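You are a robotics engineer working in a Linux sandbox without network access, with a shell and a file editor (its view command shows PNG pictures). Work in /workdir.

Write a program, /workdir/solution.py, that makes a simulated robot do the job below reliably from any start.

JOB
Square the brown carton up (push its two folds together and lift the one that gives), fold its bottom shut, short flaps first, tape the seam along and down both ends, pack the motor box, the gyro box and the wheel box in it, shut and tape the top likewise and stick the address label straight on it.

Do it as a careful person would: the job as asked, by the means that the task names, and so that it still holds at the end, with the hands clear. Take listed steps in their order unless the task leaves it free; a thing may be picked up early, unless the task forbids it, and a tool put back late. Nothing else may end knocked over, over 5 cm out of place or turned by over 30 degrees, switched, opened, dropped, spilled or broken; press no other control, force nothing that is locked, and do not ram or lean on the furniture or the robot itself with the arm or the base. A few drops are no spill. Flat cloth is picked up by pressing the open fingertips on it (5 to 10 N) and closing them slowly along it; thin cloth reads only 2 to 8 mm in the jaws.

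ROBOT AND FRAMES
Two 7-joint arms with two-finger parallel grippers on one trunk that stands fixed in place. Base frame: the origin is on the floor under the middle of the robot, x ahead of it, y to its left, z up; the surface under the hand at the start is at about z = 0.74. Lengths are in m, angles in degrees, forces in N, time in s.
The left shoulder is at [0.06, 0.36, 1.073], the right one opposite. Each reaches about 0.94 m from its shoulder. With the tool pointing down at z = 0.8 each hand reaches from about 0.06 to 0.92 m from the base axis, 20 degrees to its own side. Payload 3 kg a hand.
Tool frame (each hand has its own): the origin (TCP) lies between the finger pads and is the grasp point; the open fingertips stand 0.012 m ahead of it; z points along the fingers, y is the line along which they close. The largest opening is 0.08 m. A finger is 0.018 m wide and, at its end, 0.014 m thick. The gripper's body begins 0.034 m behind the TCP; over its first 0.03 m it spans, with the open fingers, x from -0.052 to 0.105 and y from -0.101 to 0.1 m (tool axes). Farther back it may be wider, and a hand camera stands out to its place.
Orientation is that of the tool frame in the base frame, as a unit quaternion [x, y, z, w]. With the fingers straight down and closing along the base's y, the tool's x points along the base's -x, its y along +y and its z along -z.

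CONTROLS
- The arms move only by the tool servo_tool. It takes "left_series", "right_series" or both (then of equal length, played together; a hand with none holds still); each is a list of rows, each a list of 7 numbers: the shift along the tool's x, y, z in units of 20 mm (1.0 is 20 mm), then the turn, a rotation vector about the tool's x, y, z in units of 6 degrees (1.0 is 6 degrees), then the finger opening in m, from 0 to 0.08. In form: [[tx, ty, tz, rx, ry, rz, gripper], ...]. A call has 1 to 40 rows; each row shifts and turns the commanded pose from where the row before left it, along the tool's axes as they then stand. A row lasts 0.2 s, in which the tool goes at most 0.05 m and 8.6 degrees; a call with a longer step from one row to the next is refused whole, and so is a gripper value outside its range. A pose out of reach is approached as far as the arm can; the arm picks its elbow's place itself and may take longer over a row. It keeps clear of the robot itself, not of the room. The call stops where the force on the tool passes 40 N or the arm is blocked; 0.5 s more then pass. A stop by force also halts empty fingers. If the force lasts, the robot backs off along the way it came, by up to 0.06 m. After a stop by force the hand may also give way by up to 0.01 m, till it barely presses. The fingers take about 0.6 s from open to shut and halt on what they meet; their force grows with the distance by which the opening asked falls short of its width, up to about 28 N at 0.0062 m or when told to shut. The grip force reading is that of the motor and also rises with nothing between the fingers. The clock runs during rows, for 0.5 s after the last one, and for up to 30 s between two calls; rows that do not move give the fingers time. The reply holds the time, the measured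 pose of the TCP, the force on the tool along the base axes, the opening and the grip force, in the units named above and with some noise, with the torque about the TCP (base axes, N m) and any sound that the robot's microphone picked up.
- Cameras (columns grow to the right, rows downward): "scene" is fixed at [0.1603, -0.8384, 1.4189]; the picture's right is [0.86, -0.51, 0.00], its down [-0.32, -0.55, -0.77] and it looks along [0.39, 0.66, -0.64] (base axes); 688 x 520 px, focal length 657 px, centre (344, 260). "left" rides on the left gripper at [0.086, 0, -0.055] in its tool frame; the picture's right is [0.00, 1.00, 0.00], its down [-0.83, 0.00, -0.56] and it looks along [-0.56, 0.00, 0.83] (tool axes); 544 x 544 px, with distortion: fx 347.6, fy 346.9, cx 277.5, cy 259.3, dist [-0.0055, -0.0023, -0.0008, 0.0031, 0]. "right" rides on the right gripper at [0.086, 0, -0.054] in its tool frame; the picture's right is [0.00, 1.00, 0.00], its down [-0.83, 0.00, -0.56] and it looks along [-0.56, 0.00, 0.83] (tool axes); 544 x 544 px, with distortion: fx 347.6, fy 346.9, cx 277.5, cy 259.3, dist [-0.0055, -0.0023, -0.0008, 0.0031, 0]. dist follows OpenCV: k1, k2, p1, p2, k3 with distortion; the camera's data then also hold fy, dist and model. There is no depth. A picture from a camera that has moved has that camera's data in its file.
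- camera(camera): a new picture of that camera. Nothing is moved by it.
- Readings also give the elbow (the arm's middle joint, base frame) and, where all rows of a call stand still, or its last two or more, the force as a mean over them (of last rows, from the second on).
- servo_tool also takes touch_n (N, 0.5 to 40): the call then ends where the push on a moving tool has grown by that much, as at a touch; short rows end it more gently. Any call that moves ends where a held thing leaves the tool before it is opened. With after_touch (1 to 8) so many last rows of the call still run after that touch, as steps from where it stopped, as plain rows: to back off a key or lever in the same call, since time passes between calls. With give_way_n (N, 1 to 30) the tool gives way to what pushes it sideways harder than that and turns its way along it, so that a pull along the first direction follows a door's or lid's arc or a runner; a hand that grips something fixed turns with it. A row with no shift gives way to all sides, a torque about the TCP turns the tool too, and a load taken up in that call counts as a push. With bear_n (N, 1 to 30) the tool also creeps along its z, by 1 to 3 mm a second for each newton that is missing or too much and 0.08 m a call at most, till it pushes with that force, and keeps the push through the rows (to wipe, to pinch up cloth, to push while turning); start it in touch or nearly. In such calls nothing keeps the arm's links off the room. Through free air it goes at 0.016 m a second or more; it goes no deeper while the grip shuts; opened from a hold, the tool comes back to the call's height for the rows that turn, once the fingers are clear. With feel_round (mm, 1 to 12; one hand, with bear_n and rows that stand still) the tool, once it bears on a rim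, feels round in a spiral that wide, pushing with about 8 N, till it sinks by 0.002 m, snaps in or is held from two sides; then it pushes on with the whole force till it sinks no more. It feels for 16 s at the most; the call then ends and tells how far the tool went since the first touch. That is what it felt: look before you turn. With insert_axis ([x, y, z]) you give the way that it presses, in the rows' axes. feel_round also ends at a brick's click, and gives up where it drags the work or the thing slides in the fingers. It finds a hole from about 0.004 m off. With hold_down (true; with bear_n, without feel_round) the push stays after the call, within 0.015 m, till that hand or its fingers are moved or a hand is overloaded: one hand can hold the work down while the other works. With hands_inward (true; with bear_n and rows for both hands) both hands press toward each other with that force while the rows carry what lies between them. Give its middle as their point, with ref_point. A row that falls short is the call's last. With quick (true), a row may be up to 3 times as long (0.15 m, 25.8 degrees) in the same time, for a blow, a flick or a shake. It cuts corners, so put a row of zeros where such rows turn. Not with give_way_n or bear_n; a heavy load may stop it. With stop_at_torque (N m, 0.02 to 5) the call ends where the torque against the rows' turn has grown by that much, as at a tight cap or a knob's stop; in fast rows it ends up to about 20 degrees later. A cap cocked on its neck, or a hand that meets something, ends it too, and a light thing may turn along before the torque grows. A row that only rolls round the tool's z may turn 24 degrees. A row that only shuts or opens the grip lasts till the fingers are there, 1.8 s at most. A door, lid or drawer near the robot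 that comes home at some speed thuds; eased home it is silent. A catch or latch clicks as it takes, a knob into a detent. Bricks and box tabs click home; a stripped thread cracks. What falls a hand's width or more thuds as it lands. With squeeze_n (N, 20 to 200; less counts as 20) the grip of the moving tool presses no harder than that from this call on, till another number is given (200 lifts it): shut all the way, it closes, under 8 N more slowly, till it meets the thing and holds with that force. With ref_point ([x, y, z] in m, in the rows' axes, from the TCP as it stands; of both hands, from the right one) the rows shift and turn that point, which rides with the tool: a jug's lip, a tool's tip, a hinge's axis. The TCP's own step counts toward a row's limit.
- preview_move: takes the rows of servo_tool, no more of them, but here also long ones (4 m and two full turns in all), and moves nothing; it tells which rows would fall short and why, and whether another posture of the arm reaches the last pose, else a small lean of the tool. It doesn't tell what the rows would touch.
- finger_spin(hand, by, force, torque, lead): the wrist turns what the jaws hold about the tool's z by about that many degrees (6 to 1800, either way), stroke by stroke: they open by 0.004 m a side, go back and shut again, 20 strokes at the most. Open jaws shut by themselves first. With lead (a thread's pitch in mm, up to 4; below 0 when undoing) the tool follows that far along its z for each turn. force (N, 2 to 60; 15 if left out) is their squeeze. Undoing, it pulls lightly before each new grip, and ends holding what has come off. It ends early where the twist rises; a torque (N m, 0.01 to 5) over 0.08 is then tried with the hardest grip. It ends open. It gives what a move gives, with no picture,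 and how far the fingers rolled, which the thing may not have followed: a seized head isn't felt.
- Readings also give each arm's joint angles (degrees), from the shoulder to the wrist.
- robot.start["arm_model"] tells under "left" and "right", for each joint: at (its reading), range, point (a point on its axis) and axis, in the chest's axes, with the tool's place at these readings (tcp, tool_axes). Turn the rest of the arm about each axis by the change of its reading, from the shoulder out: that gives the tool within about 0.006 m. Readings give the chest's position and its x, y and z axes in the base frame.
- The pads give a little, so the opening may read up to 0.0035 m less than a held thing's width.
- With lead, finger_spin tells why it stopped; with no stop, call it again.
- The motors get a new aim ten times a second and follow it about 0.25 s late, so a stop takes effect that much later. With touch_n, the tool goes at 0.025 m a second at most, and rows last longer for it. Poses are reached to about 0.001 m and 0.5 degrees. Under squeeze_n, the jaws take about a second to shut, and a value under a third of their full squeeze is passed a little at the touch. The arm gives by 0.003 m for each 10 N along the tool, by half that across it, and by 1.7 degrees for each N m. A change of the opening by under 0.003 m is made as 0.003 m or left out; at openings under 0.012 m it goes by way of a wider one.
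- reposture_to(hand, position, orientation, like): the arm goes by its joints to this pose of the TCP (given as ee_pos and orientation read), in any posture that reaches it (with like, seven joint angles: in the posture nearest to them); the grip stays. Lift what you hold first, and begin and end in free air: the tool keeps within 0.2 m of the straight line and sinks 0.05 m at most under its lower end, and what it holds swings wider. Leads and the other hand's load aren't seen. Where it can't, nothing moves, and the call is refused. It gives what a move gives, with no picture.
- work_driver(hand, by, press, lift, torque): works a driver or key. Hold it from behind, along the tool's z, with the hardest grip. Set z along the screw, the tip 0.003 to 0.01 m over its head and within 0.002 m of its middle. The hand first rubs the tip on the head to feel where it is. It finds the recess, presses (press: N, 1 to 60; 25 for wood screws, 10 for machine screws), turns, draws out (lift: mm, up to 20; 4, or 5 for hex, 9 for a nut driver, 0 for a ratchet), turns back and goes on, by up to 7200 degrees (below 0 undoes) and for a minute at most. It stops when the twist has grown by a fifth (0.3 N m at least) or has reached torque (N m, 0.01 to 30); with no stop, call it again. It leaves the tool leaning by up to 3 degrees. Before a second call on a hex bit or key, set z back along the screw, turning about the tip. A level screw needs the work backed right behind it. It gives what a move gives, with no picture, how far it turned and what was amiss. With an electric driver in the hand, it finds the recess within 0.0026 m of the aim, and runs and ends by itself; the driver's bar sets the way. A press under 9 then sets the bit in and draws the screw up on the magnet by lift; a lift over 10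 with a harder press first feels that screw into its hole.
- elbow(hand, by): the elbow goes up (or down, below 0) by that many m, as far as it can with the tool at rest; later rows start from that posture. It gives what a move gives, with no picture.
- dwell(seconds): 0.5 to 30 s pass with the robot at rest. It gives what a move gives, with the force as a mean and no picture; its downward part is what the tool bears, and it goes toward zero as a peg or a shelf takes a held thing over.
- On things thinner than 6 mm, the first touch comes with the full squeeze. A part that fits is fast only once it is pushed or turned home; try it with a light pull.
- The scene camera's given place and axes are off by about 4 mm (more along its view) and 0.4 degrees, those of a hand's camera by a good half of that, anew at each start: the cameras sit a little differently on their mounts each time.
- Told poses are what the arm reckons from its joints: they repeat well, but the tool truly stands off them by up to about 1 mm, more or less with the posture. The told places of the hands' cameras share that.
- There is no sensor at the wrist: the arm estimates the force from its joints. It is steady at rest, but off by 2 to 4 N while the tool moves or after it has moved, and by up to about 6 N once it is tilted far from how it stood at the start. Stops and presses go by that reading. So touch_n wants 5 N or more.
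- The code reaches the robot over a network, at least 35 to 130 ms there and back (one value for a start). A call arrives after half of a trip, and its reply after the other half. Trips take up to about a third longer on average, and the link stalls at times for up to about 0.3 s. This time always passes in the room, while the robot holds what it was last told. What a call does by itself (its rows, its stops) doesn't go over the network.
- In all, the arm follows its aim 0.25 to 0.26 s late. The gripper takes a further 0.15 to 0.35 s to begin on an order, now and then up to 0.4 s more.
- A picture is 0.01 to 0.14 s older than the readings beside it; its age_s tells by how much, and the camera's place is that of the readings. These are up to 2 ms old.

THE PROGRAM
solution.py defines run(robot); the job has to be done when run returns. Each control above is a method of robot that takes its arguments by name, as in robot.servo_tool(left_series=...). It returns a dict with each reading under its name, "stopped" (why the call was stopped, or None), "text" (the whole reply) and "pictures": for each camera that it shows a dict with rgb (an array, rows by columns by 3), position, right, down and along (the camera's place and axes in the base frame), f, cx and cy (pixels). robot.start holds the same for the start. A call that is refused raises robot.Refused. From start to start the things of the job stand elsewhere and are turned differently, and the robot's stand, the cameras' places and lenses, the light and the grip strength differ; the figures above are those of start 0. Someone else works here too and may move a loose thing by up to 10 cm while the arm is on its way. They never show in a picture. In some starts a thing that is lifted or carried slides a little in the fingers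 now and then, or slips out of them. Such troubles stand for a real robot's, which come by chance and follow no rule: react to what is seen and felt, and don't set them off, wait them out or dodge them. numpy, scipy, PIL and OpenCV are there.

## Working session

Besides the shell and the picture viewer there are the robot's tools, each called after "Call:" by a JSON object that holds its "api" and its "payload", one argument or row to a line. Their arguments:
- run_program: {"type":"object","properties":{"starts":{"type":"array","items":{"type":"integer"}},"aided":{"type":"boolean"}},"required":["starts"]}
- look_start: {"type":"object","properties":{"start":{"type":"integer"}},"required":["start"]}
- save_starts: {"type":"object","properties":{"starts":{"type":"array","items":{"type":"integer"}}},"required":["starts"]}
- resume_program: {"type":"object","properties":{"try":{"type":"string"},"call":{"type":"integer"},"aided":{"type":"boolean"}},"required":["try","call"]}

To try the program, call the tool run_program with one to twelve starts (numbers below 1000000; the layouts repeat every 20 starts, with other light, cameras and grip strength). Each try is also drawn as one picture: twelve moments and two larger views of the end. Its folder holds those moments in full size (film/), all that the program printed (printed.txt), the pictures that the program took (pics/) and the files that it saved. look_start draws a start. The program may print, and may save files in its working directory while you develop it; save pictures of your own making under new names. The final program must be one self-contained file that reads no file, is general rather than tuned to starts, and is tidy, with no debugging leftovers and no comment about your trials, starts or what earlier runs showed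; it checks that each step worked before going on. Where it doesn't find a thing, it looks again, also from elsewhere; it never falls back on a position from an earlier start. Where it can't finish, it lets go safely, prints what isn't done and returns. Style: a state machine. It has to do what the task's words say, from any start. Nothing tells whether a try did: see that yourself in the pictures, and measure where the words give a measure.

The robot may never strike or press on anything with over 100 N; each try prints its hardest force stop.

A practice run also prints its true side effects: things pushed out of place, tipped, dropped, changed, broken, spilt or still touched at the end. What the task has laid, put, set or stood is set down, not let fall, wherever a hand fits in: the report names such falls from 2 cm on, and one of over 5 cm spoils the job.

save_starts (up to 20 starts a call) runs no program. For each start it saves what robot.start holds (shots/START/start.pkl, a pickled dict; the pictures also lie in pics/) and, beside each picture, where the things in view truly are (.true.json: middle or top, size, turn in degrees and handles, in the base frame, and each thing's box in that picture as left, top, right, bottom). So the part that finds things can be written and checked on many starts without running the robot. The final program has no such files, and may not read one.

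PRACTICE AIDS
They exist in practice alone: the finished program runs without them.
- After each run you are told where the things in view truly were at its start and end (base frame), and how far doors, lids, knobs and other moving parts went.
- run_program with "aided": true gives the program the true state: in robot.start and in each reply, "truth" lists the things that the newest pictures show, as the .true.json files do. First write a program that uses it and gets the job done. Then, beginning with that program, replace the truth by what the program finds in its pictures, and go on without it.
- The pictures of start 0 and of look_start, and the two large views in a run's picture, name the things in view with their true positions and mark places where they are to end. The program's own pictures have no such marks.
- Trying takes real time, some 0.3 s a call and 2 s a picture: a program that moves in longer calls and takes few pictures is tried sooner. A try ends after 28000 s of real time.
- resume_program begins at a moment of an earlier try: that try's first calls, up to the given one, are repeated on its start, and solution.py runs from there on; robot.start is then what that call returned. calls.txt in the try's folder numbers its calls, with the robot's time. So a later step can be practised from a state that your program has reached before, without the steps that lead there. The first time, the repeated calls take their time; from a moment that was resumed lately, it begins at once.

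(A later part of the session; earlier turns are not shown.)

```bash
cd /workdir; cat src/d_eyes.py
```

```text
# ---------------------------------------------------------------- seeing

def bridged(image, reach):
    """The image with its gaps filled, where they are at most twice that many pixels wide in some direction."""
    filled = []
    for angle in range(0, 180, 30):
        line, way = np.zeros((2 * reach + 1,) * 2, np.uint8), np.round(reach * vec(cos(angle), sin(angle))).astype(int)
        cv2.line(line, (reach - way).tolist(), (reach + way).tolist(), 1)
        filled.append(cv2.morphologyEx(image, cv2.MORPH_CLOSE, line | line[::-1, ::-1]))
    return np.max(filled, 0)


# How well a pixel's redness, yellowness and brightness suit a colour.
COLOURS = {
    "card": lambda r, y, b: ramp(r, 0.04, 0.11) * ramp(y, 0.07, 0.15) * ramp(r, 0.5, 0.42) * np.maximum(ramp(y, 0.52, 0.44), ramp(b, -0.8, -0.65)),
    "red": lambda r, y, b: ramp(r - np.maximum(y, 0), 0.15, 0.3),
    "motor box": lambda r, y, b: ramp(-r - y, 0.15, 0.27),
    "gyro box": lambda r, y, b: np.maximum(ramp(y - r, 0.12, 0.28), ramp(b, -0.1, 0.05) * ramp(y - r, 0.02, 0.06)) * ramp(r, -0.03, -0.09),
    "wheel box": lambda r, y, b: np.maximum(ramp(r, 0.42, 0.5), ramp(r - y / 2, 0.09, 0.15)) * ramp(y, -0.02, 0.03) * ramp(r + b, -0.9, -0.7),
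    "dark": lambda r, y, b: ramp(b, -0.4, -0.6) * ramp(np.abs(r + 0.04), 0.16, 0.1) * ramp(np.abs(y + 0.05), 0.2, 0.13),
    "white": lambda r, y, b: ramp(b, -0.55, -0.35) * ramp(np.hypot(r, y), 0.2, 0.1),
}


def table_tones(tones, rgb):
    """The redness, yellowness and brightness of the white table."""
    red, yellow, bright = tones
    pale = (np.abs(red - 0.05) < 0.14) & (np.abs(yellow - 0.1) < 0.17) & (bright > np.percentile(bright, 97) - 0.5)
    white = pale & (np.max(rgb, 2) < 250)
    if white.sum() < 2000:
        white = bright >= np.percentile(bright, 90)
    return np.array([np.median(red[white]), np.median(yellow[white]), np.median(bright[pale | white])], np.float32)


class View:
    """A hand camera's picture, with its colours taken relative to the white table."""

    def __init__(self, picture, hand, opening, white=None):
        self.hand = hand
        self.eye = Pose(vec(*picture["position"]), np.column_stack([picture[axis] for axis in ("right", "down", "along")]))
        self.focal, self.centre = vec(picture["f"], picture.get("fy", picture["f"])), vec(picture["cx"], picture["cy"])
        self.dist = vec(*picture.get("dist", [0] * 5))
        light = np.log(cv2.GaussianBlur(np.asarray(picture["rgb"], np.float32), (0, 0), 0.8) + 8)
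        tones = np.stack([light[..., 0] - light[..., 1], light[..., 1] - light[..., 2], light[..., 1]])
        self.white = table_tones(tones, picture["rgb"]) if white is None else white
        self.red, self.yellow, self.bright = tones - self.white[:, None, None]
        self.free = np.ones(self.bright.shape, np.uint8)
        finger = corners((-0.013, opening / 2 - 0.003, -0.034), (0.014, opening / 2 + 0.03, 0.016))
        for part in (finger, finger * vec(1, -1, 1), corners((-0.02, -0.1, -0.04), (0.023, 0.1, -0.033))):
            self.hide(hand(part))
        self.maps = {}

    def hide(self, part):
        """Leaves out what lies behind that convex part."""
        cv2.fillConvexPoly(self.free, cv2.convexHull(self.pixels(part).astype(np.int32)), 0)

    def correct(self, mount_error):
        self.eye = Pose(self.eye(mount_error), self.eye.R)
        return self

    def votes(self, colour):
        """1 where that colour shows, -1 where it doesn't, 0 behind the fingers."""
        if colour not in self.maps:
            match = COLOURS[colour](self.red, self.yellow, self.bright).astype(np.float32)
            if colour in BOXES:
                glare = ramp(self.bright, 0.15, 0.3)
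                match = np.maximum(bridged(match, int(5.5 / (self.eye.p[2] - TABLE))), glare / 2)
            self.maps[colour] = (2 * match - 1) * self.free
        return self.maps[colour]

    def pixels(self, points):
        local = (points - self.eye.p) @ self.eye.R
        xy = local[..., :2] / np.maximum(local[..., 2:], 0.01)
        k1, k2, p1, p2, _ = self.dist
        r2 = np.minimum((xy ** 2).sum(-1, keepdims=True), 2)
        tangential = vec(p2, p1)
        return (xy * (1 + k1 * r2 + k2 * r2 ** 2 + 2 * (xy @ tangential)[..., None]) + r2 * tangential) * self.focal + self.centre

    def sample(self, image, points):
        """The image's values at those points; nan where they aren't seen."""
        pixels = self.pixels(points).astype(np.float32)
        rows = pixels.reshape(-1, pixels.shape[-2], 2)
        image = np.where(self.free, image, np.float32("nan"))
        return cv2.remap(image, rows, None, cv2.INTER_LINEAR, borderValue=math.nan).reshape(pixels.shape[:-1])

    def count(self, colour, parts):
        """The sum of the votes within the outline of those convex parts, and the outline's area."""
        outlines = [self.pixels(part) for part in parts]
        points, size = np.vstack(outlines), self.free.shape[::-1]
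        low, high = (np.clip(corner, 0, size).astype(int) for corner in (points.min(0), points.max(0) + 2))
        if (high <= low).any():
            return 0.0, 0
        mask = np.zeros((high - low)[::-1], np.uint8)
        for outline in outlines:
            cv2.fillConvexPoly(mask, cv2.convexHull((16 * (outline - low)).astype(np.int32)), 1, shift=4)
        area = cv2.countNonZero(mask)
        return cv2.mean(self.votes(colour)[low[1]:high[1], low[0]:high[0]], mask)[0] * area, area

    def shows(self, colour, part):
        votes, area = self.count(colour, [part])
        return votes > 0.1 * area


PADS = np.array([[0.002, -0.0445, 0.0004], [0.002, 0.0445, 0.0004]])  # the middles of the dark pads, with the jaws wide open


def find_mount_error(views):
    """How far a camera sits from its told place, in its own axes, by where its views show the pads."""
    view, brightest = views[0], np.max([view.bright for view in views], 0)
    pads, seen = view.hand(PADS), []
    for corner in np.maximum(view.pixels(pads).astype(int) - 75, 0):
        window = brightest[corner[1]:corner[1] + 150, corner[0]:corner[0] + 150]
        dark = cv2.morphologyEx((window < np.percentile(window, 8) + 0.5).astype(np.uint8), cv2.MORPH_OPEN, np.ones((7, 7)))
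        _, _, stats, middles = cv2.connectedComponentsWithStats(dark)
        seen.append(corner + middles[1 + stats[1:, cv2.CC_STAT_AREA].argmax()])
    error = least_squares(lambda shift: (view.pixels(pads - view.eye.R @ shift) - seen).ravel(), ORIGIN, x_scale=0.001).x
    return error if np.linalg.norm(error) < 0.012 else ORIGIN


def mosaic(views, image, xs, ys, z):
    """Each view's image on a level plane: rows along x, columns along y."""
    points = np.stack(np.meshgrid(xs, ys, [z], indexing="ij"), -1)[:, :, 0]
    return np.array([view.sample(image(view), points) for view in views])


def mean_seen(images):
    seen = np.isfinite(images)
    return np.where(seen, images, 0).sum(0) / np.maximum(seen.sum(0), 1)


def spots(views, colour, z, radius, xs, ys, count=3):
    """Where, within those ranges, most of a disc at that height has the colour."""
    step = 0.004
    xs, ys = np.arange(*xs, step), np.arange(*ys, step)
    image = mean_seen(mosaic(views, lambda view: view.votes(colour) + 1, xs, ys, z)).astype(np.float32)
    size = 2 * round(radius / step) + 1
    image = cv2.filter2D(image, -1, cv2.getStructuringElement(cv2.MORPH_ELLIPSE, (size, size)).astype(np.float32), borderType=cv2.BORDER_CONSTANT)
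    found, least = [], image.max() / 2
    while len(found) < count and image.max() > least:
        i, j = np.unravel_index(image.argmax(), image.shape)
        found.append(vec(xs[i], ys[j], 0))
        cv2.circle(image, (int(j), int(i)), size, 0, -1)
    return found


def agreement(views, layers):
    """The votes for a model, given as layers of (colour, weight, convex parts), and the most that there could be."""
    counts = [(weight * votes, max(weight, 0) * area) for colour, weight, parts in layers for view in views
              for votes, area in [view.count(colour, parts)]]
    return np.sum(counts, 0)


def fit(views, model, guesses, steps):
    """The model's values that suit the views best, and how well they do (1 at best)."""
    loss = lambda values: -agreement(views, model(*values))[0]
    values = vec(*min(guesses, key=loss))
    for scale in (1, 0.4, 0.12):
        simplex = values + scale * np.vstack([np.zeros(len(values)), np.diag(steps)])
        values = minimize(loss, values, method="Nelder-Mead", options=dict(initial_simplex=simplex, maxfev=22 * len(values))).x
    votes, most = agreement(views, model(*values))
    return values, votes / max(most, 1)


class Shape(NamedTuple):
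    """How a rigid thing looks, in its own frame."""
    name: str
    height: float  # of its frame
    layers: list
    mark: np.ndarray  # the middle of a patch in the first layer's colour
    radius: float  # of that patch
    least: float  # agreement by which it counts as found
    period: int = 360


LABEL = corners((-0.045, -0.03, 0), (0.045, 0.03, 0))
LABEL_ON_FEEDER, LABEL_ON_CARTON = place(-0.038, 0, 0), place(0, 0.032, LID)

FLAT = Shape("carton", TABLE, [("card", 1, [corners((-FLAT_LENGTH, -FLAT_WIDTH, 0.002), (FLAT_LENGTH, FLAT_WIDTH, 0.009))])],
             0.01 * Z, 0.12, 0.7, 180)
GUN = Shape("tape gun", GUN_HEIGHT,
            [("red", 1, [HANDLE, ROLL + circle(0.037, 24) + 0.026 * Z])],
            ROLL + 0.026 * Z, 0.037, 0.5)
FEEDER = Shape("label feeder", TABLE + 0.075,
               [("dark", 1, [corners((-0.059, -0.06, -0.075), (0.059, 0.06, 0)), LABEL_ON_FEEDER(LABEL)]),
                ("dark", -2, [LABEL_ON_FEEDER(LABEL)])], -0.025 * Z, 0.06, 0.4)
STUCK_LABEL = Shape("label", ON_BOTTOM + LID, [("white", 2, [LABEL]), ("white", -1, [LABEL + 0.007 * np.sign(LABEL)])],
                    ORIGIN, 0.03, 0.3, 180)


def box_shape(name, floor=TABLE):
    half = BOXES[name] / 2
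    return Shape(name, floor + half[2], [(name, 1, [corners(-half, half)])], half * Z, 0.03, 0.15, 180)


def fit_shape(views, shape, marks, yaws):
    """The pose of the thing, whose mark is near one of those points."""
    def pose(x, y, yaw):
        return put(shape.mark, vec(x, y, shape.height + shape.mark[2]), turned(Z, wrap(yaw)))

    def model(*values):
        frame = pose(*values)
        return [(colour, weight, [frame(part) for part in parts]) for colour, weight, parts in shape.layers]

    fits = [fit(views, model, [(*mark[:2], yaw) for yaw in yaws], (0.012, 0.012, 8)) for mark in marks]
    values, quality = max(fits, key=lambda fitted: agreement(views, model(*fitted[0]))[0], default=(ORIGIN, 0))
    if quality < shape.least:
        raise Unseen(shape.name)
    return pose(*values)


def find(views, shape, xs, ys):
    """The pose of the thing, wherever within those ranges it is."""
    marks = spots(views, shape.layers[0][0], shape.height + shape.mark[2], shape.radius, xs, ys)
    return fit_shape(views, shape, marks, range(0, shape.period, 6))


def find_near(views, shape, pose, within=0.13):
    x, y, _ = pose(shape.mark)
    return find(views, shape, (x - within, x + within), (y - within, y + within))


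def find_again(views, shape, pose, within=0.012):
    """The pose of the thing from close by; it has to be about where it was."""
    found = fit_shape(views, shape, [pose(shape.mark)], [pose.yaw])
    expect(apart(found, pose) < within and found.angle_to(pose) < 10, f"the {shape.name} has moved")
    return found


WORK_X, WORK_Y = (0.2, 0.9), (-0.55, 0.15)


def find_flat(views):
    """The flat carton, its x toward the fold that is farther from the slits in its upper layer."""
    flat = find(views, FLAT, WORK_X, WORK_Y)

    def slit(pose):
        points = np.stack(np.meshgrid(np.linspace(-0.04, -0.021, 20), np.r_[-0.1:-0.055:10j, 0.055:0.1:10j], [0.01]), -1)[:, :, 0]
        profiles = np.array([view.sample(view.bright, pose(points)) for view in views])
        return mean_seen((profiles.max(2) - profiles.min(2)).ravel())

    return max((flat, flat @ twist(Z, 180)), key=slit) @ place(-0.003, 0, 0)


def find_table(views):
    """The x of the table's front edge and the y of its left edge."""
    def edge(values, profile):
        rise = cv2.filter2D(profile, -1, np.sign(np.arange(-3.0, 4))[:, None], borderType=cv2.BORDER_REPLICATE)
        if rise.max() < 1:
            raise Unseen("table's edge")
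        return values[rise.argmax()]

    image = lambda xs, ys: mean_seen(mosaic(views, lambda view: (view.votes("white") + 1) / 2, xs, ys, TABLE))
    xs, ys = np.arange(0.2, 0.55, 0.003), np.arange(0.38, 0, -0.003)
    front = edge(xs, np.percentile(image(xs, np.arange(-0.45, 0.1, 0.01)), 80, axis=1))
    return front, edge(ys, np.percentile(image(front + np.arange(0.01, 0.15, 0.005), ys), 70, axis=0))


def find_leaflet(views, front):
    """The line of shadow at the foot of the leaflet that stands behind the work; its x runs across that line."""
    xs, ys = np.arange(0.36, 0.6, 0.002), np.arange(-0.12, 0.12, 0.008)
    points = np.stack(np.meshgrid(xs, ys, [0], indexing="ij"), -1)[:, :, 0]
    frames, strength = [place(front, -0.2, TABLE, yaw) for yaw in np.arange(-14, 14.1, 0.7)], []
    for frame in frames:
        bright = np.array([view.sample(view.bright, frame(points)) for view in views])
        beside = np.minimum(np.roll(bright, 9, 1), np.roll(bright, -3, 1))
        strength.append(np.median(mean_seen(np.clip(beside - bright, 0, 0.2) * (beside > -0.5)), 1))
    strength = np.array(strength)[:, 9:-3]
    strong = np.flatnonzero(strength.max(0) > max(0.03, 0.6 * strength.max()))
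    if not strong.size:
        raise Unseen("leaflet")
    nearest = strength[:, :strong[0] + 6]
    row, column = np.unravel_index(nearest.argmax(), nearest.shape)
    return frames[row] @ place(xs[9 + column], 0, 0)


FLAPS = {"far": X, "near": -X, "left": Y, "right": -Y}  # each with the way that its wall faces


def carton_shape(depth, shear, flaps):
    """The body, down to that depth, and the flaps, folded in by those angles."""
    half = vec(LENGTH + BOARD, WIDTH + BOARD, 0)
    parts = [corners(-half - depth * Z, half + LONG_HINGE * Z)]
    for outward, angle in zip(FLAPS.values(), flaps):
        hinge = outward * half + Z * (SHORT_HINGE if outward[0] else LONG_HINGE)
        tip = hinge + FLAP * (Z * cos(angle) - outward * sin(angle))
        side = np.cross(Z, outward) * half
        parts.append(np.array([hinge - side, hinge + side, tip - 0.96 * side, tip + 0.96 * side]))
    return [part + np.outer(part[:, 1], X) * sin(shear) for part in parts]


def find_tube(views, guess):
    """The squared carton lying on its side, and by how much its end walls lean."""
    def model(x, y, yaw, shear):
        frame = place(x, y, ON_SIDE, yaw) @ twist(X, 90)
        return [("card", 1, [frame(part) for part in carton_shape(FLAT_WIDTH, shear, [0] * 4)])]

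    starts = [guess.p, *spots(views, "card", ON_SIDE, 0.1, WORK_X, WORK_Y, 1)]
    (x, y, yaw, shear), quality = fit(views, model, [(*start[:2], guess.yaw + by, 0) for start in starts for by in range(-90, 90, 10)], (0.01, 0.01, 5, 8))
    if quality < 0.8:
        raise Unseen("carton")
    return place(x, y, ON_SIDE, TIP_YAW + wrap(yaw - TIP_YAW, 180)), shear


def find_carton(views, guess, flaps):
    """The upright carton and its flaps' angles. An angle that hardly shows in the outline stays as expected."""
    z = guess.p[2]

    def model(angles, x, y, yaw, shear):
        return [("card", 1, [place(x, y, z, yaw)(part) for part in carton_shape(z - TABLE, shear, angles.values())])]

    def merit(angles, values):
        surprise = sum(min((angles[flap] - flaps[flap]) ** 2 / 1600, 1) for flap in FLAPS)
        return agreement(views, model(angles, *values))[0] - 2500 * surprise

    def refined(values):
        angles = flaps
        for steps in (range(-180, 181, 10), range(-8, 9, 2)):
            for flap in FLAPS:
                trials = [{**angles, flap: angles[flap] + by} for by in steps if abs(angles[flap] + by) <= 90]
                angles = max(trials, key=lambda trial: merit(trial, values))
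            values, quality = fit(views, partial(model, angles), [values], (0.004, 0.004, 2, 3))
        return angles, values, quality

    starts = [guess.p, *spots(views, "card", z, 0.08, WORK_X, WORK_Y, 1)]
    guesses = [(*start[:2], guess.yaw + by, 0) for start in starts for by in range(-90, 90, 10)]
    moved, _ = fit(views, partial(model, flaps), guesses, (0.01, 0.01, 5, 3))
    angles, values, quality = max(refined(moved), refined((*guess.p[:2], guess.yaw, 0)), key=lambda found: merit(*found[:2]))
    if quality < 0.55:
        raise Unseen("carton")
    return place(*values[:2], z, values[2]), angles


def find_slip(view, colour, body, ways):
    """How far a body, given in the hand's frame, has tipped between the fingers and slid those ways."""
    def slip(pitch, *slides):
        return Pose(np.dot(slides, ways), turned(Y, pitch))

    guesses = [(pitch, slide, *[0] * len(ways[1:])) for pitch in range(-40, 41, 5) for slide in (0, -0.008, 0.008)]
    values, quality = fit([view], lambda *values: [(colour, 1, [(view.hand @ slip(*values))(body)])], guesses, [3] + [0.003] * len(ways))
    expect(quality > 0.15, "thing in the hand", Unseen)
    return slip(*values)


def find_gun_grip(view):
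    """The hand's pose in the frame of the gun, by the well-lit part of the handle."""
    view.hide(view.hand(corners((-0.06, -0.04, -0.012), (0.022, 0.04, -0.012))))
    grip = GUN_GRIP @ Pose(ORIGIN, find_slip(view, "red", GUN_GRIP.inverse()(HANDLE), [Y]).R.T)
    return grip if grip.angle_to(GUN_GRIP) > 1.5 else GUN_GRIP


def tape_shows(views, face, xs):
    """Whether, at each of those x, the middle of a face differs in colour from its two sides in one of the views."""
    strips = [np.linspace(y - 0.009, y + 0.009, 9) for y in (-0.046, 0, 0.046)]
    points = face(np.stack(np.meshgrid(xs, np.concatenate(strips), [0], indexing="ij"), -1)[:, :, 0])
    contrasts = []
    for view in views:
        tones = np.array([view.sample(image, points) for image in (view.red, view.yellow / 2)])
        contrasts.append(np.hypot(*np.median(tones.reshape(2, -1, 3, 9), 3) @ vec(-0.5, 1, -0.5)))
    return (np.array(contrasts) > 0.022).any(0).all()


def is_taped(views, carton):
    """Whether tape runs along the lid and down both ends; the first view faces the far end, the other the near one."""
    ends = [carton @ Pose(outward * (LENGTH + BOARD) + LID * Z, axes(outward, -Z)) for outward in (X, -X)]
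    return (tape_shows(views, carton.shifted(LID * Z), np.linspace(-0.085, 0.085, 9))
            and all(tape_shows([view], end, (0.014, 0.022, 0.03)) for view, end in zip(views, ends)))
```

```bash
cd /workdir; cat src/e_room.py
```

```text
# ---------------------------------------------------------------- where there is room

def frame_points(low, high, step):
    """Points along the edges of a box."""
    lines = [np.linspace(a, b, math.ceil((b - a) / step) + 1) for a, b in zip(low, high)]
    points = np.stack(np.meshgrid(*lines), -1).reshape(-1, 3)
    return points[(np.isclose(points, low) | np.isclose(points, high)).sum(1) >= 2]


def hand_points(opening):
    return np.vstack([frame_points(low, high, max(0.016, 0.45 * np.subtract(high, low).min())) for low, high in hand_parts(opening)])


def swept(frame, beats, opening):
    """The outlines of the hands at all those beats."""
    return np.vstack([(frame @ pose)(hand_points(opening)) for beat in beats for pose in beat.values()])


def underside(*clouds):
    """The lowest of those points in each small square of the table."""
    points = np.vstack(clouds)
    points = points[np.argsort(points[:, 2])]
    return points[np.unique(np.round(points[:, :2] / 0.008), axis=0, return_index=True)[1]]


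def footprint(half_x, half_y):
    """Points on the table, closely along a rectangle's rim and more sparsely within."""
    inner = np.meshgrid(span(-half_x, half_x, 0.025), span(-half_y, half_y, 0.025), [TABLE])
    return np.vstack([frame_points((-half_x, -half_y, TABLE), (half_x, half_y, TABLE), 0.01),
                      np.stack(inner, -1).reshape(-1, 3)])


def grid(xs, ys):
    """Shifts on the table, a centimetre apart, within those two ranges."""
    return np.stack(np.meshgrid(*(np.arange(low, high + 0.005, 0.01) for low, high in (xs, ys)), [0]), -1).reshape(-1, 3)


def level(pose):
    return place(*pose.p[:2], 0, pose.yaw)


def between(stops):
    """Poses close together on the way through those stops."""
    return [a.blend(b, share) for a, b in zip(stops, stops[1:])
            for share in span(0, 1, 1 / max(np.linalg.norm(b.p - a.p) / 0.012, a.angle_to(b) / 4, 1))]


class Block(NamedTuple):
    """An upright prism on the table: a rectangle about the pose, widened by a radius."""
    pose: Pose
    half: tuple
    top: float
    radius: float = 0.0

    def clearance(self, points, shifts=ORIGIN[None]):
        """How near those points come, for each of the shifts."""
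        points = points[points[:, 2] < TABLE + self.top + ENOUGH]
        offsets = (points[:, :2] - self.pose.p[:2]) @ self.pose.R[:2, :2]
        x, y = (np.abs(offsets[:, i] + shifts[:, :2] @ self.pose.R[:2, i:i + 1]) - self.half[i] for i in (0, 1))
        aside = np.hypot(np.maximum(x, 0), np.maximum(y, 0)) + np.minimum(np.maximum(x, y), 0) - self.radius
        above = points[:, 2] - TABLE - self.top
        distance = np.hypot(np.maximum(aside, 0), np.maximum(above, 0)) + np.minimum(np.maximum(aside, above), 0)
        return distance.min(1, initial=ENOUGH)


class Plan(NamedTuple):
    way: list
    points: np.ndarray  # all that moves there, in the base frame
    score: float


ENOUGH, SCANT = 0.02, 0.006  # clearances: more than the one is no better, less than the other is a risk
SHIFT_COST = 0.009  # the clearance that it is worth to leave a box where it lies


def worth(clearance):
    return clearance + 3 * np.minimum(clearance - SCANT, 0)


class Room:
    """What stands on the table, as last seen, and the choice of places for the work."""

    def __init__(self, front, left, leaflet, gun, feeder, boxes):
        self.front, self.left, self.leaflet = front, left, leaflet
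        self.gun, self.feeder, self.boxes = gun, feeder, boxes
        self.right = gun.p[1] - 0.07

    def box_blocks(self, but=None):
        return [Block(box, BOXES[name][:2] / 2, BOXES[name][2]) for name, box in self.boxes.items() if name != but]

    def clearance(self, points, shifts=ORIGIN[None], also=()):
        """How near those points come to anything but the boxes, for each of the shifts."""
        gun = self.gun
        blocks = [Block(self.feeder, (0.059, 0.06), 0.077), Block(self.feeder @ place(-0.06, 0, 0), (0.023, 0.03), 0.079),
                  Block(gun @ place(*ROLL), (0, 0), 0.058, ROLL_RADIUS), Block(gun @ place(-0.035, 0, 0), (0.066, 0.012), 0.043),
                  Block(gun @ place(0.11, -0.02, 0), (0.097, 0.026), 0.058),
                  Block(place(0.6, self.right - 0.5, 0), (0.5, 0.5), 0.06), *also]
        facing = self.leaflet.R @ vec(-cos(LEAFLET_LEAN), 0, sin(LEAFLET_LEAN))
        ahead = ((points - self.leaflet.p) @ facing).min() + shifts @ facing
        return np.min([ahead] + [block.clearance(points, shifts) for block in blocks], 0)

    def on_table(self, points, shifts):
        """How far those points stay from the table's edges, for each of the shifts."""
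        return np.minimum(points[:, 0].min() + shifts[:, 0] - self.front, self.left - points[:, 1].max() - shifts[:, 1])

    def judge(self, points, shifts, least, tidying):
        """The worth of the clearance; while tidying, a box in the way counts as the cost of shifting it."""
        least, cost = np.minimum(least, self.clearance(points, shifts)), 0
        for block in self.box_blocks():
            clear = block.clearance(points, shifts)
            shifted = tidying & (clear < SCANT)
            least, cost = np.where(shifted, least, np.minimum(least, clear)), cost + SHIFT_COST * shifted
        return worth(least) - cost

    def places(self, body, feet, shifts, yaws, dislike, tidying, count=1):
        """The best places for a body that stands on those feet."""
        found = []
        for yaw in yaws:
            turn = twist(Z, yaw)
            score = self.judge(turn(body), shifts, self.on_table(turn(feet), shifts), tidying) - dislike(shifts, yaw)
            found += [(score[i], turn.shifted(shifts[i])) for i in np.argsort(-score)[:max(1, count // 4)]]
        found.sort(key=lambda entry: -entry[0])
        return [Plan([pose], pose(body), score) for score, pose in found[:count]]

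    def place_to_square(self, flat, tidying=False):
        """The way of the flat carton to where both hands can get at its folds."""
        flat, sheet = level(flat), footprint(FLAT_LENGTH, FLAT_WIDTH)
        body = underside(sheet, swept(place(0, 0, TABLE), [at_both_folds()], 0.04))
        feet = np.vstack([footprint(FLAT_LENGTH - 0.01, 0.05), footprint(FLAT_LENGTH + 0.025, 0.03)])

        def dislike(shifts, yaw):
            x, y = shifts.T[:2]
            cramped = np.maximum(0.44 + 0.002 * max(-95 - yaw, 0) - x, 0) + np.maximum(x - 0.6, 0) + np.maximum(np.abs(y + 0.21) - 0.11, 0)
            effort = np.linalg.norm(shifts - flat.p, axis=1) + 0.002 * abs(wrap(yaw - flat.yaw))
            return 0.04 * effort + 0.3 * cramped + 4e-5 * max(abs(yaw - TIP_YAW) - 7, 0)

        here, = self.places(body, feet, flat.p[None], [flat.yaw], dislike, tidying)
        plans = [Plan([], here.points, here.score + 0.002)] if -124 < flat.yaw < -36 else []
        lies_free = self.judge(flat(sheet), ORIGIN[None], SCANT, False)[0]
        for plan in self.places(body, feet, grid((0.42, 0.6), (-0.32, -0.1)), range(-122, -36, 5), dislike, tidying, 40):
            goal = plan.way[0]
            for way in ([goal], [Pose(goal.p, flat.R), goal], [Pose(flat.p, goal.R), goal]):
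                trail = np.vstack([pose(sheet) for pose in between([flat, *way])])
                squeeze = self.judge(trail, ORIGIN[None], SCANT, False)[0] - lies_free
                plans.append(Plan(way, underside(plan.points, trail), plan.score + min(squeeze, 0) / 2 - 1e-4 * len(way)))
        return max(plans, key=lambda plan: plan.score)

    def place_to_tip(self, tube, tidying=False):
        """Where the tube is taken from the sides: as it lies, if that will do."""
        tube, sheet = level(tube), footprint(0.1, FLAT_WIDTH)
        body = underside(sheet, swept(place(0, 0, ON_SIDE), [tube_clamp(0), tube_clamp(0.018)], CLAMP_OPENING))
        dislike = lambda shifts, yaw: awkward_tip(shifts, yaw) + 0.02 * np.linalg.norm(shifts - tube.p, axis=1)
        best, = self.places(body, sheet * vec(1, 0.5, 1), grid((0.45, 0.58), (-0.3, -0.06)), (-98, TIP_YAW, -86), dislike, tidying)
        here, = self.places(body, sheet * vec(1, 0.5, 1), tube.p[None], [tube.yaw], dislike, tidying)
        return here if here.score > best.score - 0.008 else best

    def place_to_stand(self, tidying=False):
        """Where the tube is stood on its top flaps and can be turned round."""
        body = underside(footprint(0.11, 0.08), circle(0.125) + TABLE * Z,
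                         swept(place(0, 0, ON_FLAPS) @ twist(X, -90), [tube_clamp(0), tube_clamp(0.018)], CLAMP_OPENING))
        dislike = lambda shifts, yaw: awkward_tip(shifts, yaw) + 0.02 * np.linalg.norm(shifts - WORK_MIDDLE, axis=1)
        return self.places(body, circle(0.115), grid((0.45, 0.58), (-0.31, -0.06)), (-98, TIP_YAW, -86), dislike, tidying)[0]

    def bench(self, end, tidying=False):
        """Where the carton stands while that end is shut and taped."""
        carton = place(0, 0, ON_FLAPS if end == "bottom" else ON_BOTTOM)
        gun = np.vstack([ROLL + circle(ROLL_RADIUS) + side * 0.029 * Z for side in (-1, 1)] + [ROLLER + circle(0.012)])
        clouds = [footprint(0.1, 0.072), (carton @ gun_at(LENGTH + 0.025, LID - TAIL, FAR_LEAN))(gun)]
        if end == "bottom":
            clouds += [circle(0.125) + TABLE * Z,
                       swept(carton @ twist(Y, 180), [side_clamp(-45, 0), side_clamp(-45, 0.02)], 0.06)]
        else:
            clouds += [swept(carton, [side_clamp(30, 0), side_clamp(30, 0.02), on_long_flaps(-75), in_long_flaps(-85)], 0.06)]
        hand_work = [Block(self.gun, (0.04, 0.102), 0.0)]
        if end == "top":
            hand_work.append(Block(self.feeder @ place(-0.155, -0.015, 0), (0.095, 0.045), 0.0))

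        def dislike(shifts, yaw):
            x, y = (shifts - WORK_MIDDLE).T[:2]
            spare = yaw - handy_yaw(shifts)
            askew = 0.0008 * np.maximum(np.abs(spare) - 2, 0) + 0.004 * np.maximum(-spare - (3 if end == "bottom" else 8), 0)
            near_end, handle_end = (np.hypot(*(shifts - turned(Z, yaw) @ (back * X) - SHOULDER[RIGHT]).T[:2]) for back in (LENGTH, 0.34))
            cramped = (np.maximum(0.35 - near_end, 0) + 0.3 * np.maximum(-0.045 - x, 0)
                       + (1 if end == "bottom" else 0.2) * np.maximum(0.163 - handle_end, 0))
            in_the_way = sum(ENOUGH - block.clearance(twist(Z, yaw)(clouds[0]), shifts) for block in hand_work)
            return askew + cramped + in_the_way + 0.03 * np.hypot(x, y)

        return self.places(underside(*clouds), footprint(0.11, 0.08), grid((0.45, 0.58), (-0.31, -0.05)), range(-6, 28, 3), dislike, tidying)[0]

    def grasps(self, name, box, carton, shifts=ORIGIN[None]):
        """Both ways round to take that box, each with the hand's clearance for each of the shifts."""
        size, found = BOXES[name], []
        for frame in (box, box @ twist(Z, 180)):
            hand = place(*frame.p[:2], TABLE + size[2] / 2, frame.yaw) @ box_grip(size)
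            clear = self.clearance(underside(hand(hand_points(size[1] + GRASP_SLACK))), shifts,
                                   self.box_blocks(name) + [open_carton(carton)])
            found.append((hand, clear - strain(LEFT, hand.shifted(shifts.mean(0)))))
        return found

    def grasp(self, name, carton):
        hand, clear = max(self.grasps(name, self.boxes[name], carton), key=lambda grasp: grasp[1][0])
        return hand, clear[0]

    def box_in_the_way(self, flat):
        """A box that would hinder the work or cannot be taken where it lies, and how to shift it."""
        square = self.place_to_square(flat, True)
        later = [self.place_to_tip([flat, *square.way][-1] @ TUBE_ON_FLAT, True), self.place_to_stand(True),
                 self.bench("bottom", True), self.bench("top", True)]
        needed, carton = np.vstack([plan.points for plan in later]), later[-1].way[0]
        sheet = level(flat)(footprint(FLAT_LENGTH, FLAT_WIDTH))
        for name, block in zip(self.boxes, self.box_blocks()):
            if (min(block.clearance(needed)[0], self.grasp(name, carton)[1] + 0.002) < SCANT
                    or block.clearance(square.points)[0] < min(SCANT, block.clearance(sheet)[0] - 0.002)):
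                shift = self.shift_of(name, carton, underside(needed, square.points), Block(flat, (FLAT_LENGTH, FLAT_WIDTH), 0.011))
                if shift:
                    return name, *shift
        return None

    def box_hemmed_in(self, name, carton):
        """How to shift that box, if it cannot be taken where it lies."""
        if self.grasp(name, carton)[1] < SCANT / 2:
            return self.shift_of(name, carton, level(carton)(footprint(0.1, 0.072)), open_carton(carton))
        return None

    def shift_of(self, name, carton, keep_clear, obstacle):
        """The way to slide a box to where it is out of the way and can be taken, with the touch and opening for it."""
        size, box = BOXES[name], level(self.boxes[name])
        body, blocks = footprint(*size[:2] / 2), self.box_blocks(name) + [obstacle]
        touches = [(touch, opening, underside(touch(hand_points(opening)))) for touch, opening in box_touches(size)]
        shifts = grid((box.p[0] - 0.16, box.p[0] + 0.16), (box.p[1] - 0.08, box.p[1] + 0.16))
        goals = []
        for by in range(-90, 91, 15):
            turn = twist(Z, box.yaw + by)
            least = np.min([self.clearance(turn(body), shifts, blocks), self.on_table(turn(body), shifts),
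                            Block(turn, size[:2] / 2, size[2]).clearance(keep_clear, -shifts),
                            np.maximum(*(clear for _, clear in self.grasps(name, turn, carton, shifts)))], 0)
            score = worth(least) - 0.06 * np.linalg.norm(shifts - box.p, axis=1) - 5e-5 * abs(by)
            goals += [(score[i], turn.shifted(shifts[i])) for i in np.argsort(-score)[:6]]
        options = []
        lies_free = min(self.clearance(box(body), also=blocks)[0], SCANT)
        for score, goal in goals:
            way = [box, *between([box, goal])]
            trail = self.clearance(np.vstack([pose(body) for pose in way]), also=blocks)[0] - lies_free
            for touch, opening, hand in touches:
                clear = self.clearance(np.vstack([pose(hand) for pose in way[::3] + way[-1:]]), also=blocks)[0]
                if clear > SCANT / 2:
                    clear -= max(strain(LEFT, pose @ touch) for pose in (box, goal))
                    options.append((score + 3 * min(trail, 0) + worth(min(clear, 0.01)) + 0.04 * opening - 0.01 * touch.R[2, 2], [box, goal], touch, opening))
        return max(options, key=lambda option: option[0], default=())[1:]


WORK_MIDDLE = vec(0.52, -0.17, 0)
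TIP_YAW = -92
TUBE_ON_FLAT = place(-0.03, 0, ON_SIDE - TABLE)


def handy_yaw(points):
    """The yaw of a seam there from which on the right arm has room for the gun at its near end."""
    x, y = (points - WORK_MIDDLE).T[:2]
    return 16 - 115 * x + 55 * y - 180 * y ** 2


def awkward_tip(shifts, yaw):
    """How much the wrists are cramped when they tip the tube there."""
    x, y = shifts.T[:2]
    outside = np.maximum(0.47 - x, 0) + np.maximum(x - 0.58, 0) + np.maximum(np.abs(y + 0.17) - 0.12, 0)
    return 0.4 * outside + 0.0015 * np.maximum(np.abs(yaw - TIP_YAW - 35 * (y + 0.19)) - 6, 0)


def strain(hand, pose):
    """A cost, as a loss of clearance, for a wrist far from the middle of its range."""
    angle = abs(wrist_angle(hand, pose)[0] - WRIST_MIDDLE)
    return 1e-5 * angle + 0.002 * max(angle - 135, 0)


def open_carton(carton):
    return Block(carton, (0.102, 0.128), 0.16)
```

```bash
cd /workdir; head -c 16000 src/f_job.py
```

```text
# ---------------------------------------------------------------- the job

class Roller:
    """Leads the tape gun's roller over the carton and learns from its touch where it truly is."""

    def __init__(self, arms, carton, grip, station):
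        self.arms, self.carton, self.grip, self.station = arms, carton, grip, station
        self.skew = np.clip(handy_yaw(carton.p) - carton.yaw, 0, 12)
        self.shift = 0.0  # of the carton along its seam
        self.slid = 0.0  # how much farther the gun sticks out of the hand than it should
        self.rest = ORIGIN  # what give reads in free air
        self.gap = arms.gap(RIGHT)

    def go(self, *stations):
        """Through those stations of (x, z, lean); after a stop it goes on from where it is, once."""
        way = [self.carton @ gun_at(*station, self.skew).shifted(self.shift * X) @ self.grip.shifted(-self.slid * X)
               for station in close_stations(self.station, *stations)]
        self.station = stations[-1]
        try:
            self.arms.move({RIGHT: way + way[-1:]})
        except Lost:
            raise
        except Trouble:
            reached = min(range(len(way)), key=lambda i: np.linalg.norm(way[i].p - self.arms.aim[RIGHT].p))
            self.arms.move({RIGHT: way[reached:] + way[-1:]}, step=0.004)

    def give(self):
        """How far the roller stays behind its aim, in the carton's axes."""
        roller = self.grip.inverse()(ROLLER)
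        return (self.arms.pose(RIGHT)(roller) - self.arms.aim[RIGHT](roller)) @ self.carton.R - self.rest

    def bear(self, normal, give):
        """Presses the roller on the face with that normal till the arm gives by that much, or the jaws begin to."""
        for _ in range(7):
            excess = self.give() @ normal - give
            if abs(excess) < 0.001 or 0.002 - give < excess < 0 and self.arms.gap(RIGHT) > self.gap + 0.0005:
                return
            excess = np.clip(excess, -0.0055, 0.012)
            self.shift += normal[0] * excess / 0.9
            self.slid += normal[2] * excess / cos(self.station[2])
            self.go(self.station + 0.0015 * vec(-normal[2], normal[0], 0))
        raise Trouble("the roller did not find the carton")

    def begin(self, x, z, lean):
        """Sets the roller on the far end and rolls it up a little, ever harder till the tape is heard to unwind."""
        for give in (0.006, 0.0075, 0.009):
            self.go((x + 0.02, z - 0.006, lean))
            self.rest = self.rest + self.give()
            self.arms.heard = ""
            self.go((x, z, lean))
            self.bear(X, give)
            self.go((x, z + 0.022, lean))
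            if "rip" in self.arms.heard:
                return
            self.go((x + 0.02, z + 0.022, lean))
        raise Trouble("the tape did not stick")

    def climb(self, goal):
        """Leads the roller over the far edge to that x: upward while it is held back, else onward."""
        for _ in range(14):
            if self.give()[0] > 0.003:
                self.slid += 0.003
                self.go(self.station)
            elif self.station[0] > goal:
                self.go(self.station - 0.004 * X)
            else:
                return
        raise Trouble("the roller did not get over the edge")

    def cut(self):
        """Tips the gun forward till its blade is heard to part the tape."""
        x, z, lean = self.station
        self.arms.heard = ""
        for by in range(8, 29, 4):
            self.go((x, z - 0.0004 * (by + 2), lean + by))
            if "snap" in self.arms.heard:
                return
        raise Trouble("the tape was not cut")

    def leave(self):
        """Takes the gun off the carton, up and to the right."""
        x, z, lean = self.station
        clear = x + math.copysign(0.028, x) * (z < LID)
        self.go((clear, z, lean), (clear, LID + 0.05, 0.6 * lean), (np.clip(x, -LENGTH, LENGTH), LID + 0.08, 0))
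        self.arms.shift([RIGHT], vec(-x, -0.15, 0))


STEPS = ("square the carton up", "fold the bottom shut", "tape the bottom", *(f"pack the {name}" for name in BOXES),
         "fold the top shut", "tape the top", "stick the label on")
PACKING = {"motor box": (-1, 0.005), "gyro box": (-1, 0.0225), "wheel box": (1, 0.0)}  # the end and the hand's height
MOST_TROUBLES = 4  # in one state at one stage of the job


class Job:
    """The state machine. A state looks, checks the step before it, does its own and returns the next state.

    After trouble the job goes on with self.fallback, which is the same state unless that has named another.
    """

    def __init__(self, robot):
        self.arms = Arms(robot)
        self.mount_errors = dict.fromkeys(HANDS, ORIGIN)
        self.whites = dict.fromkeys(HANDS)
        self.room = self.flat = self.tube = self.carton = self.flaps = self.bench = self.fallback = None
        self.end = "bottom"
        self.done = set()
        self.visits, self.troubles = Counter(), Counter()
        self.visit = 0

    def run(self):
        state = self.survey
        while state:
            state = self.step(state)
        self.let_go()
        undone = [step for step in STEPS if step not in self.done]
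        print("Not done: " + ", ".join(undone) + "." if undone else "The job is done.")

    def step(self, state):
        stage = state.__name__, self.end, sum(step.startswith("pack") for step in self.done)
        self.visits[stage] += 1
        self.visit, self.fallback = self.visits[stage], state
        try:
            return state()
        except Trouble as trouble:
            print(f"{state.__name__}: {trouble}")
            self.troubles[stage] += 1
            return self.fallback if self.troubles[stage] < MOST_TROUBLES else None

    def let_go(self):
        """Sets down what a hand still holds and takes the hands away."""
        arms = self.arms
        with suppress(Trouble):
            for hand in filter(arms.holds, HANDS):
                arms.shift([hand], (TABLE + 0.012 - arms.aim[hand].p[2]) * Z, touch_n=6)
                arms.grip(hand, min(arms.gap(hand) + 0.02, 0.08))
        with suppress(Trouble):
            arms.park()

    # -- looking

    def picture(self, hand):
        arms = self.arms
        arms.dwell(0.5)
        view = View(arms.robot.camera(camera=hand)["pictures"][hand], arms.pose(hand), arms.gap(hand), self.whites[hand])
        self.whites[hand] = view.white
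        return view.correct(self.mount_errors[hand])

    def look(self, viewpoints):
        self.arms.travel({hand: within_reach(hand, pose) for hand, pose in viewpoints.items()}, opening=0.08)
        return [self.picture(hand) for hand in viewpoints]

    def seek(self, viewpoints, finder):
        """What the finder sees from the first of a few viewpoints that shows it."""
        for attempt in range(2):
            with suppress(Unseen):
                return finder(self.look(viewpoints(attempt)))
        return finder(self.look(viewpoints(2)))

    def see(self, hand, shape, last_seen):
        return self.seek(lambda attempt: {hand: above(last_seen(shape.mark), attempt)},
                         lambda views: find_near(views, shape, last_seen))

    def see_flat(self):
        self.flat = self.seek(lambda attempt: {RIGHT: above(self.flat.p + 0.03 * X, attempt)}, find_flat)
        return self.flat

    def see_tube(self):
        guess = self.tube
        self.tube, shear = self.seek(lambda attempt: around(guess, attempt), lambda views: find_tube(views, guess))
        expect(abs(shear) < 12, "the carton is not square")
        return self.tube

    def see_carton(self):
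        for _ in range(2):
            guess = self.carton
            self.carton, self.flaps = self.seek(lambda attempt: around(guess, attempt),
                                                lambda views: find_carton(views, guess, self.flaps))
            if apart(guess, self.carton) < 0.04:
                break
        return self.carton

    def check(self, condition, trouble, fallback):
        if not condition:
            self.fallback = fallback
            raise Trouble(trouble)

    # -- moving

    def work(self, frame, beats, **options):
        return self.arms.move(at(frame, beats), **options)

    def reach(self, frame, beat, **options):
        self.arms.travel({hand: frame @ pose for hand, pose in beat.items()}, **options)

    def carry(self, frames, beat, **options):
        """Moves a frame through those poses while the hands keep their places in it."""
        self.arms.move({hand: [frame @ pose for frame in frames] for hand, pose in beat.items()}, **options)

    def check_clamp(self):
        expect(self.arms.squeeze() > 0.002, "the carton is not between the hands", Lost)

    def slide(self, hand, way, touch):
        """From just above, presses the fingertips on a thing and draws it along; touch is the hand's pose in its frame."""
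        self.carry([way[0].shifted(0.003 * Z)], {hand: touch}, step=0.012)
        self.carry([way[0].shifted(-0.005 * Z)], {hand: touch}, step=0.003)
        self.carry([frame.shifted(-0.005 * Z) for frame in between(way)], {hand: touch})
        self.arms.shift([hand], 0.04 * Z, step=0.015)

    def shift_box(self, name, way, touch, opening):
        self.arms.travel({LEFT: (way[0] @ touch).shifted(0.05 * Z)}, opening=opening)
        find_again([self.picture(LEFT)], box_shape(name), self.room.boxes[name])
        self.slide(LEFT, way, touch)
        self.room.boxes[name] = self.see(LEFT, box_shape(name), way[-1])

    # -- states: making ready

    def survey(self):
        aside = (0, 0.05, -0.05)[(self.visit - 1) % 3]
        views = []
        for x, elevation in ((0.45, 84), (0.66, 78)):
            views += self.look({hand: viewpoint(vec(x, y + aside, TABLE), 180, elevation, 0.5)
                                for hand, y in ((LEFT, 0.06), (RIGHT, -0.34))})
        for hand, own in zip(HANDS, (views[0::2], views[1::2])):
            error = find_mount_error(own)
            self.mount_errors[hand] = self.mount_errors[hand] + error
            for view in own:
                view.correct(error)
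        front, left = find_table(views)
        self.flat = find_flat(views)
        self.room = Room(front, left, find_leaflet(views, front), find(views, GUN, WORK_X, (-0.7, -0.2)),
                         find(views, FEEDER, WORK_X, (-0.25, 0.35)),
                         {name: find(views, box_shape(name), WORK_X, (-0.3, 0.35)) for name in BOXES})
        self.arms.park()
        return self.make_room

    def make_room(self):
        self.fallback = self.survey
        shift = self.visit <= 6 and self.room.box_in_the_way(self.flat)
        if not shift:
            self.arms.park([LEFT])
            return self.place_flat
        self.shift_box(*shift)
        return self.make_room

    def place_flat(self):
        self.fallback = self.survey
        flat = self.see_flat()
        way = [level(flat), *self.room.place_to_square(flat).way]
        if apart(flat, way[-1]) < 0.004 and flat.angle_to(way[-1]) < 2 or self.visit > 6:
            return self.square_up
        touch = Pose(vec(0, 0, TABLE + 0.023), turned(Z, -way[0].blend(way[-1], 0.5).yaw) @ DOWN)
        self.arms.travel({RIGHT: (way[0] @ touch).shifted(0.05 * Z)}, opening=0.08)
        find_again([self.picture(RIGHT)], FLAT, flat, 0.025)
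        last = way[-1].p - way[-2].p
        beyond = place(*(way[-1].p + last * 0.003 / max(np.linalg.norm(last), 0.003)),
                       way[-1].yaw + np.clip(wrap(way[-1].yaw - way[0].yaw), -3, 3))
        self.slide(RIGHT, way + [beyond], touch)
        self.flat = way[-1].shifted(TABLE * Z)
        return self.place_flat

    # -- states: squaring the carton and standing it up

    def square_up(self):
        arms, flat = self.arms, self.flat
        self.fallback = self.survey
        self.reach(flat.shifted(0.05 * Z), at_both_folds(), opening=0.04)
        find_again([self.picture(hand) for hand in HANDS], FLAT, flat)
        self.work(flat.shifted(0.008 * Z), [at_both_folds()], step=0.02)
        self.work(flat, [at_both_folds()], step=0.003)
        self.work(flat, [{LEFT: backstop(-0.007)}], step=0.0015, touch_n=6)
        floor = (flat.inverse() @ arms.aim[LEFT]).p[2] - backstop().p[2] + 0.0003
        self.work(flat, [{LEFT: backstop(floor), RIGHT: at_fold(0.138, 0.0082)}], step=0.004)
        self.tube, self.fallback = flat @ TUBE_ON_FLAT, self.place_tube
        for stretch in ((2, 48, 2), (48, 58, 1), (58, 68, 1), (68, 98, 2)):
            beats = [{LEFT: backstop(floor + rise), RIGHT: at_fold(x, z)} for x, z, rise in map(opening_arc, span(*stretch))]
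            try:
                self.work(flat, beats)
            except Trouble:
                self.work(flat, beats, step=0.002)
        away = [beats[-1][LEFT].shifted(by) for by in (-0.02 * X, -0.03 * X + 0.08 * Z, -0.03 * X + 0.125 * Z)]
        self.work(flat, [{LEFT: pose} for pose in (*away, on_top_wall(95, floor + 0.02))], step=0.03)
        self.work(flat, [{LEFT: on_top_wall(95, floor)}], step=0.004)
        self.work(flat, [{RIGHT: beats[-1][RIGHT].shifted(by)} for by in (0.004 * X + 0.008 * Z, 0.04 * X + 0.06 * Z)], step=0.008)
        self.work(flat, [{LEFT: on_top_wall(angle, floor)} for angle in span(95, 133, 2)])
        arms.dwell(10)
        self.work(flat, [{LEFT: on_top_wall(angle, floor + 0.008 * ramp(angle, 125, 95))} for angle in span(133, 95, 4)])
        arms.shift([LEFT], 0.05 * Z, step=0.01)
        return self.place_tube

    def place_tube(self):
        self.fallback = self.turn_to_bench if self.carton else self.survey
        tube = self.see_tube()
        self.done.add("square the carton up")
        self.fallback = self.place_tube
        goal = self.room.place_to_tip(tube).way[0].shifted(ON_SIDE * Z)
        if apart(tube, goal) < 0.004 and tube.angle_to(goal) < 2 or self.visit > 2:
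            return self.stand_up
        self.arms.park()
        self.reach(tube, tube_hold(0.025, 0.06), opening=HOLD_OPENING)
        with self.arms.undone_on_trouble():
            self.work(tube, [tube_hold(0.015)], step=0.02)
            self.work(tube, [tube_hold(-0.004)], step=0.004)
            self.check_clamp()
            self.carry(between([tube, tube.shifted(0.09 * Z), goal.shifted(0.09 * Z)]), tube_hold(-0.004))
            self.check_clamp()
            self.work(goal, [tube_hold(-0.004, 0.012)], step=0.012)
            self.work(goal, [tube_hold(-0.004)], step=0.004)
        self.tube = goal
        self.work(goal, [tube_hold(0.015)], step=0.006)
        self.work(goal, [tube_hold(0.025, 0.06)])
        return self.place_tube

    def stand_up(self):
        tube, goal = self.tube, self.room.place_to_stand().way[0].shifted(ON_FLAPS * Z)
        lifted, stood = tube.shifted(0.12 * Z), goal @ twist(X, -90)
        self.carton, self.flaps, self.fallback = goal @ twist(Z, 180), dict.fromkeys(FLAPS, 0), self.place_tube
        self.arms.park()
        self.reach(tube.shifted(0.1 * Z), tube_clamp(0.03), opening=CLAMP_OPENING)
        with self.arms.undone_on_trouble():
            self.work(tube, [tube_clamp(0.018)], step=0.025)
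            self.work(tube, [tube_clamp(-0.004)], step=0.004)
            self.work(lifted, [tube_clamp(-0.004)], step=0.012)
            self.check_clamp()
            self.carry([lifted.blend(goal.shifted(0.08 * Z), share) @ twist(X, -90 * share) for share in span(0, 1, 1 / 18)],
                       tube_clamp(-0.004))
            self.check_clamp()
            self.work(stood.shifted(0.015 * Z), [tube_clamp(-0.004)], step=0.015)
            self.work(stood, [tube_clamp(-0.004)], step=0.005)
        self.fallback = self.turn_to_bench
        self.work(stood, [tube_clamp(0.018)], step=0.006)
        self.work(stood.shifted(0.15 * Z), [tube_clamp(0.05)])
        self.arms.park()
        return self.turn_to_bench

    def turn_to_bench(self):
        arms, carton = self.arms, self.see_carton()
        bench = self.bench = self.bench or self.room.benc
```

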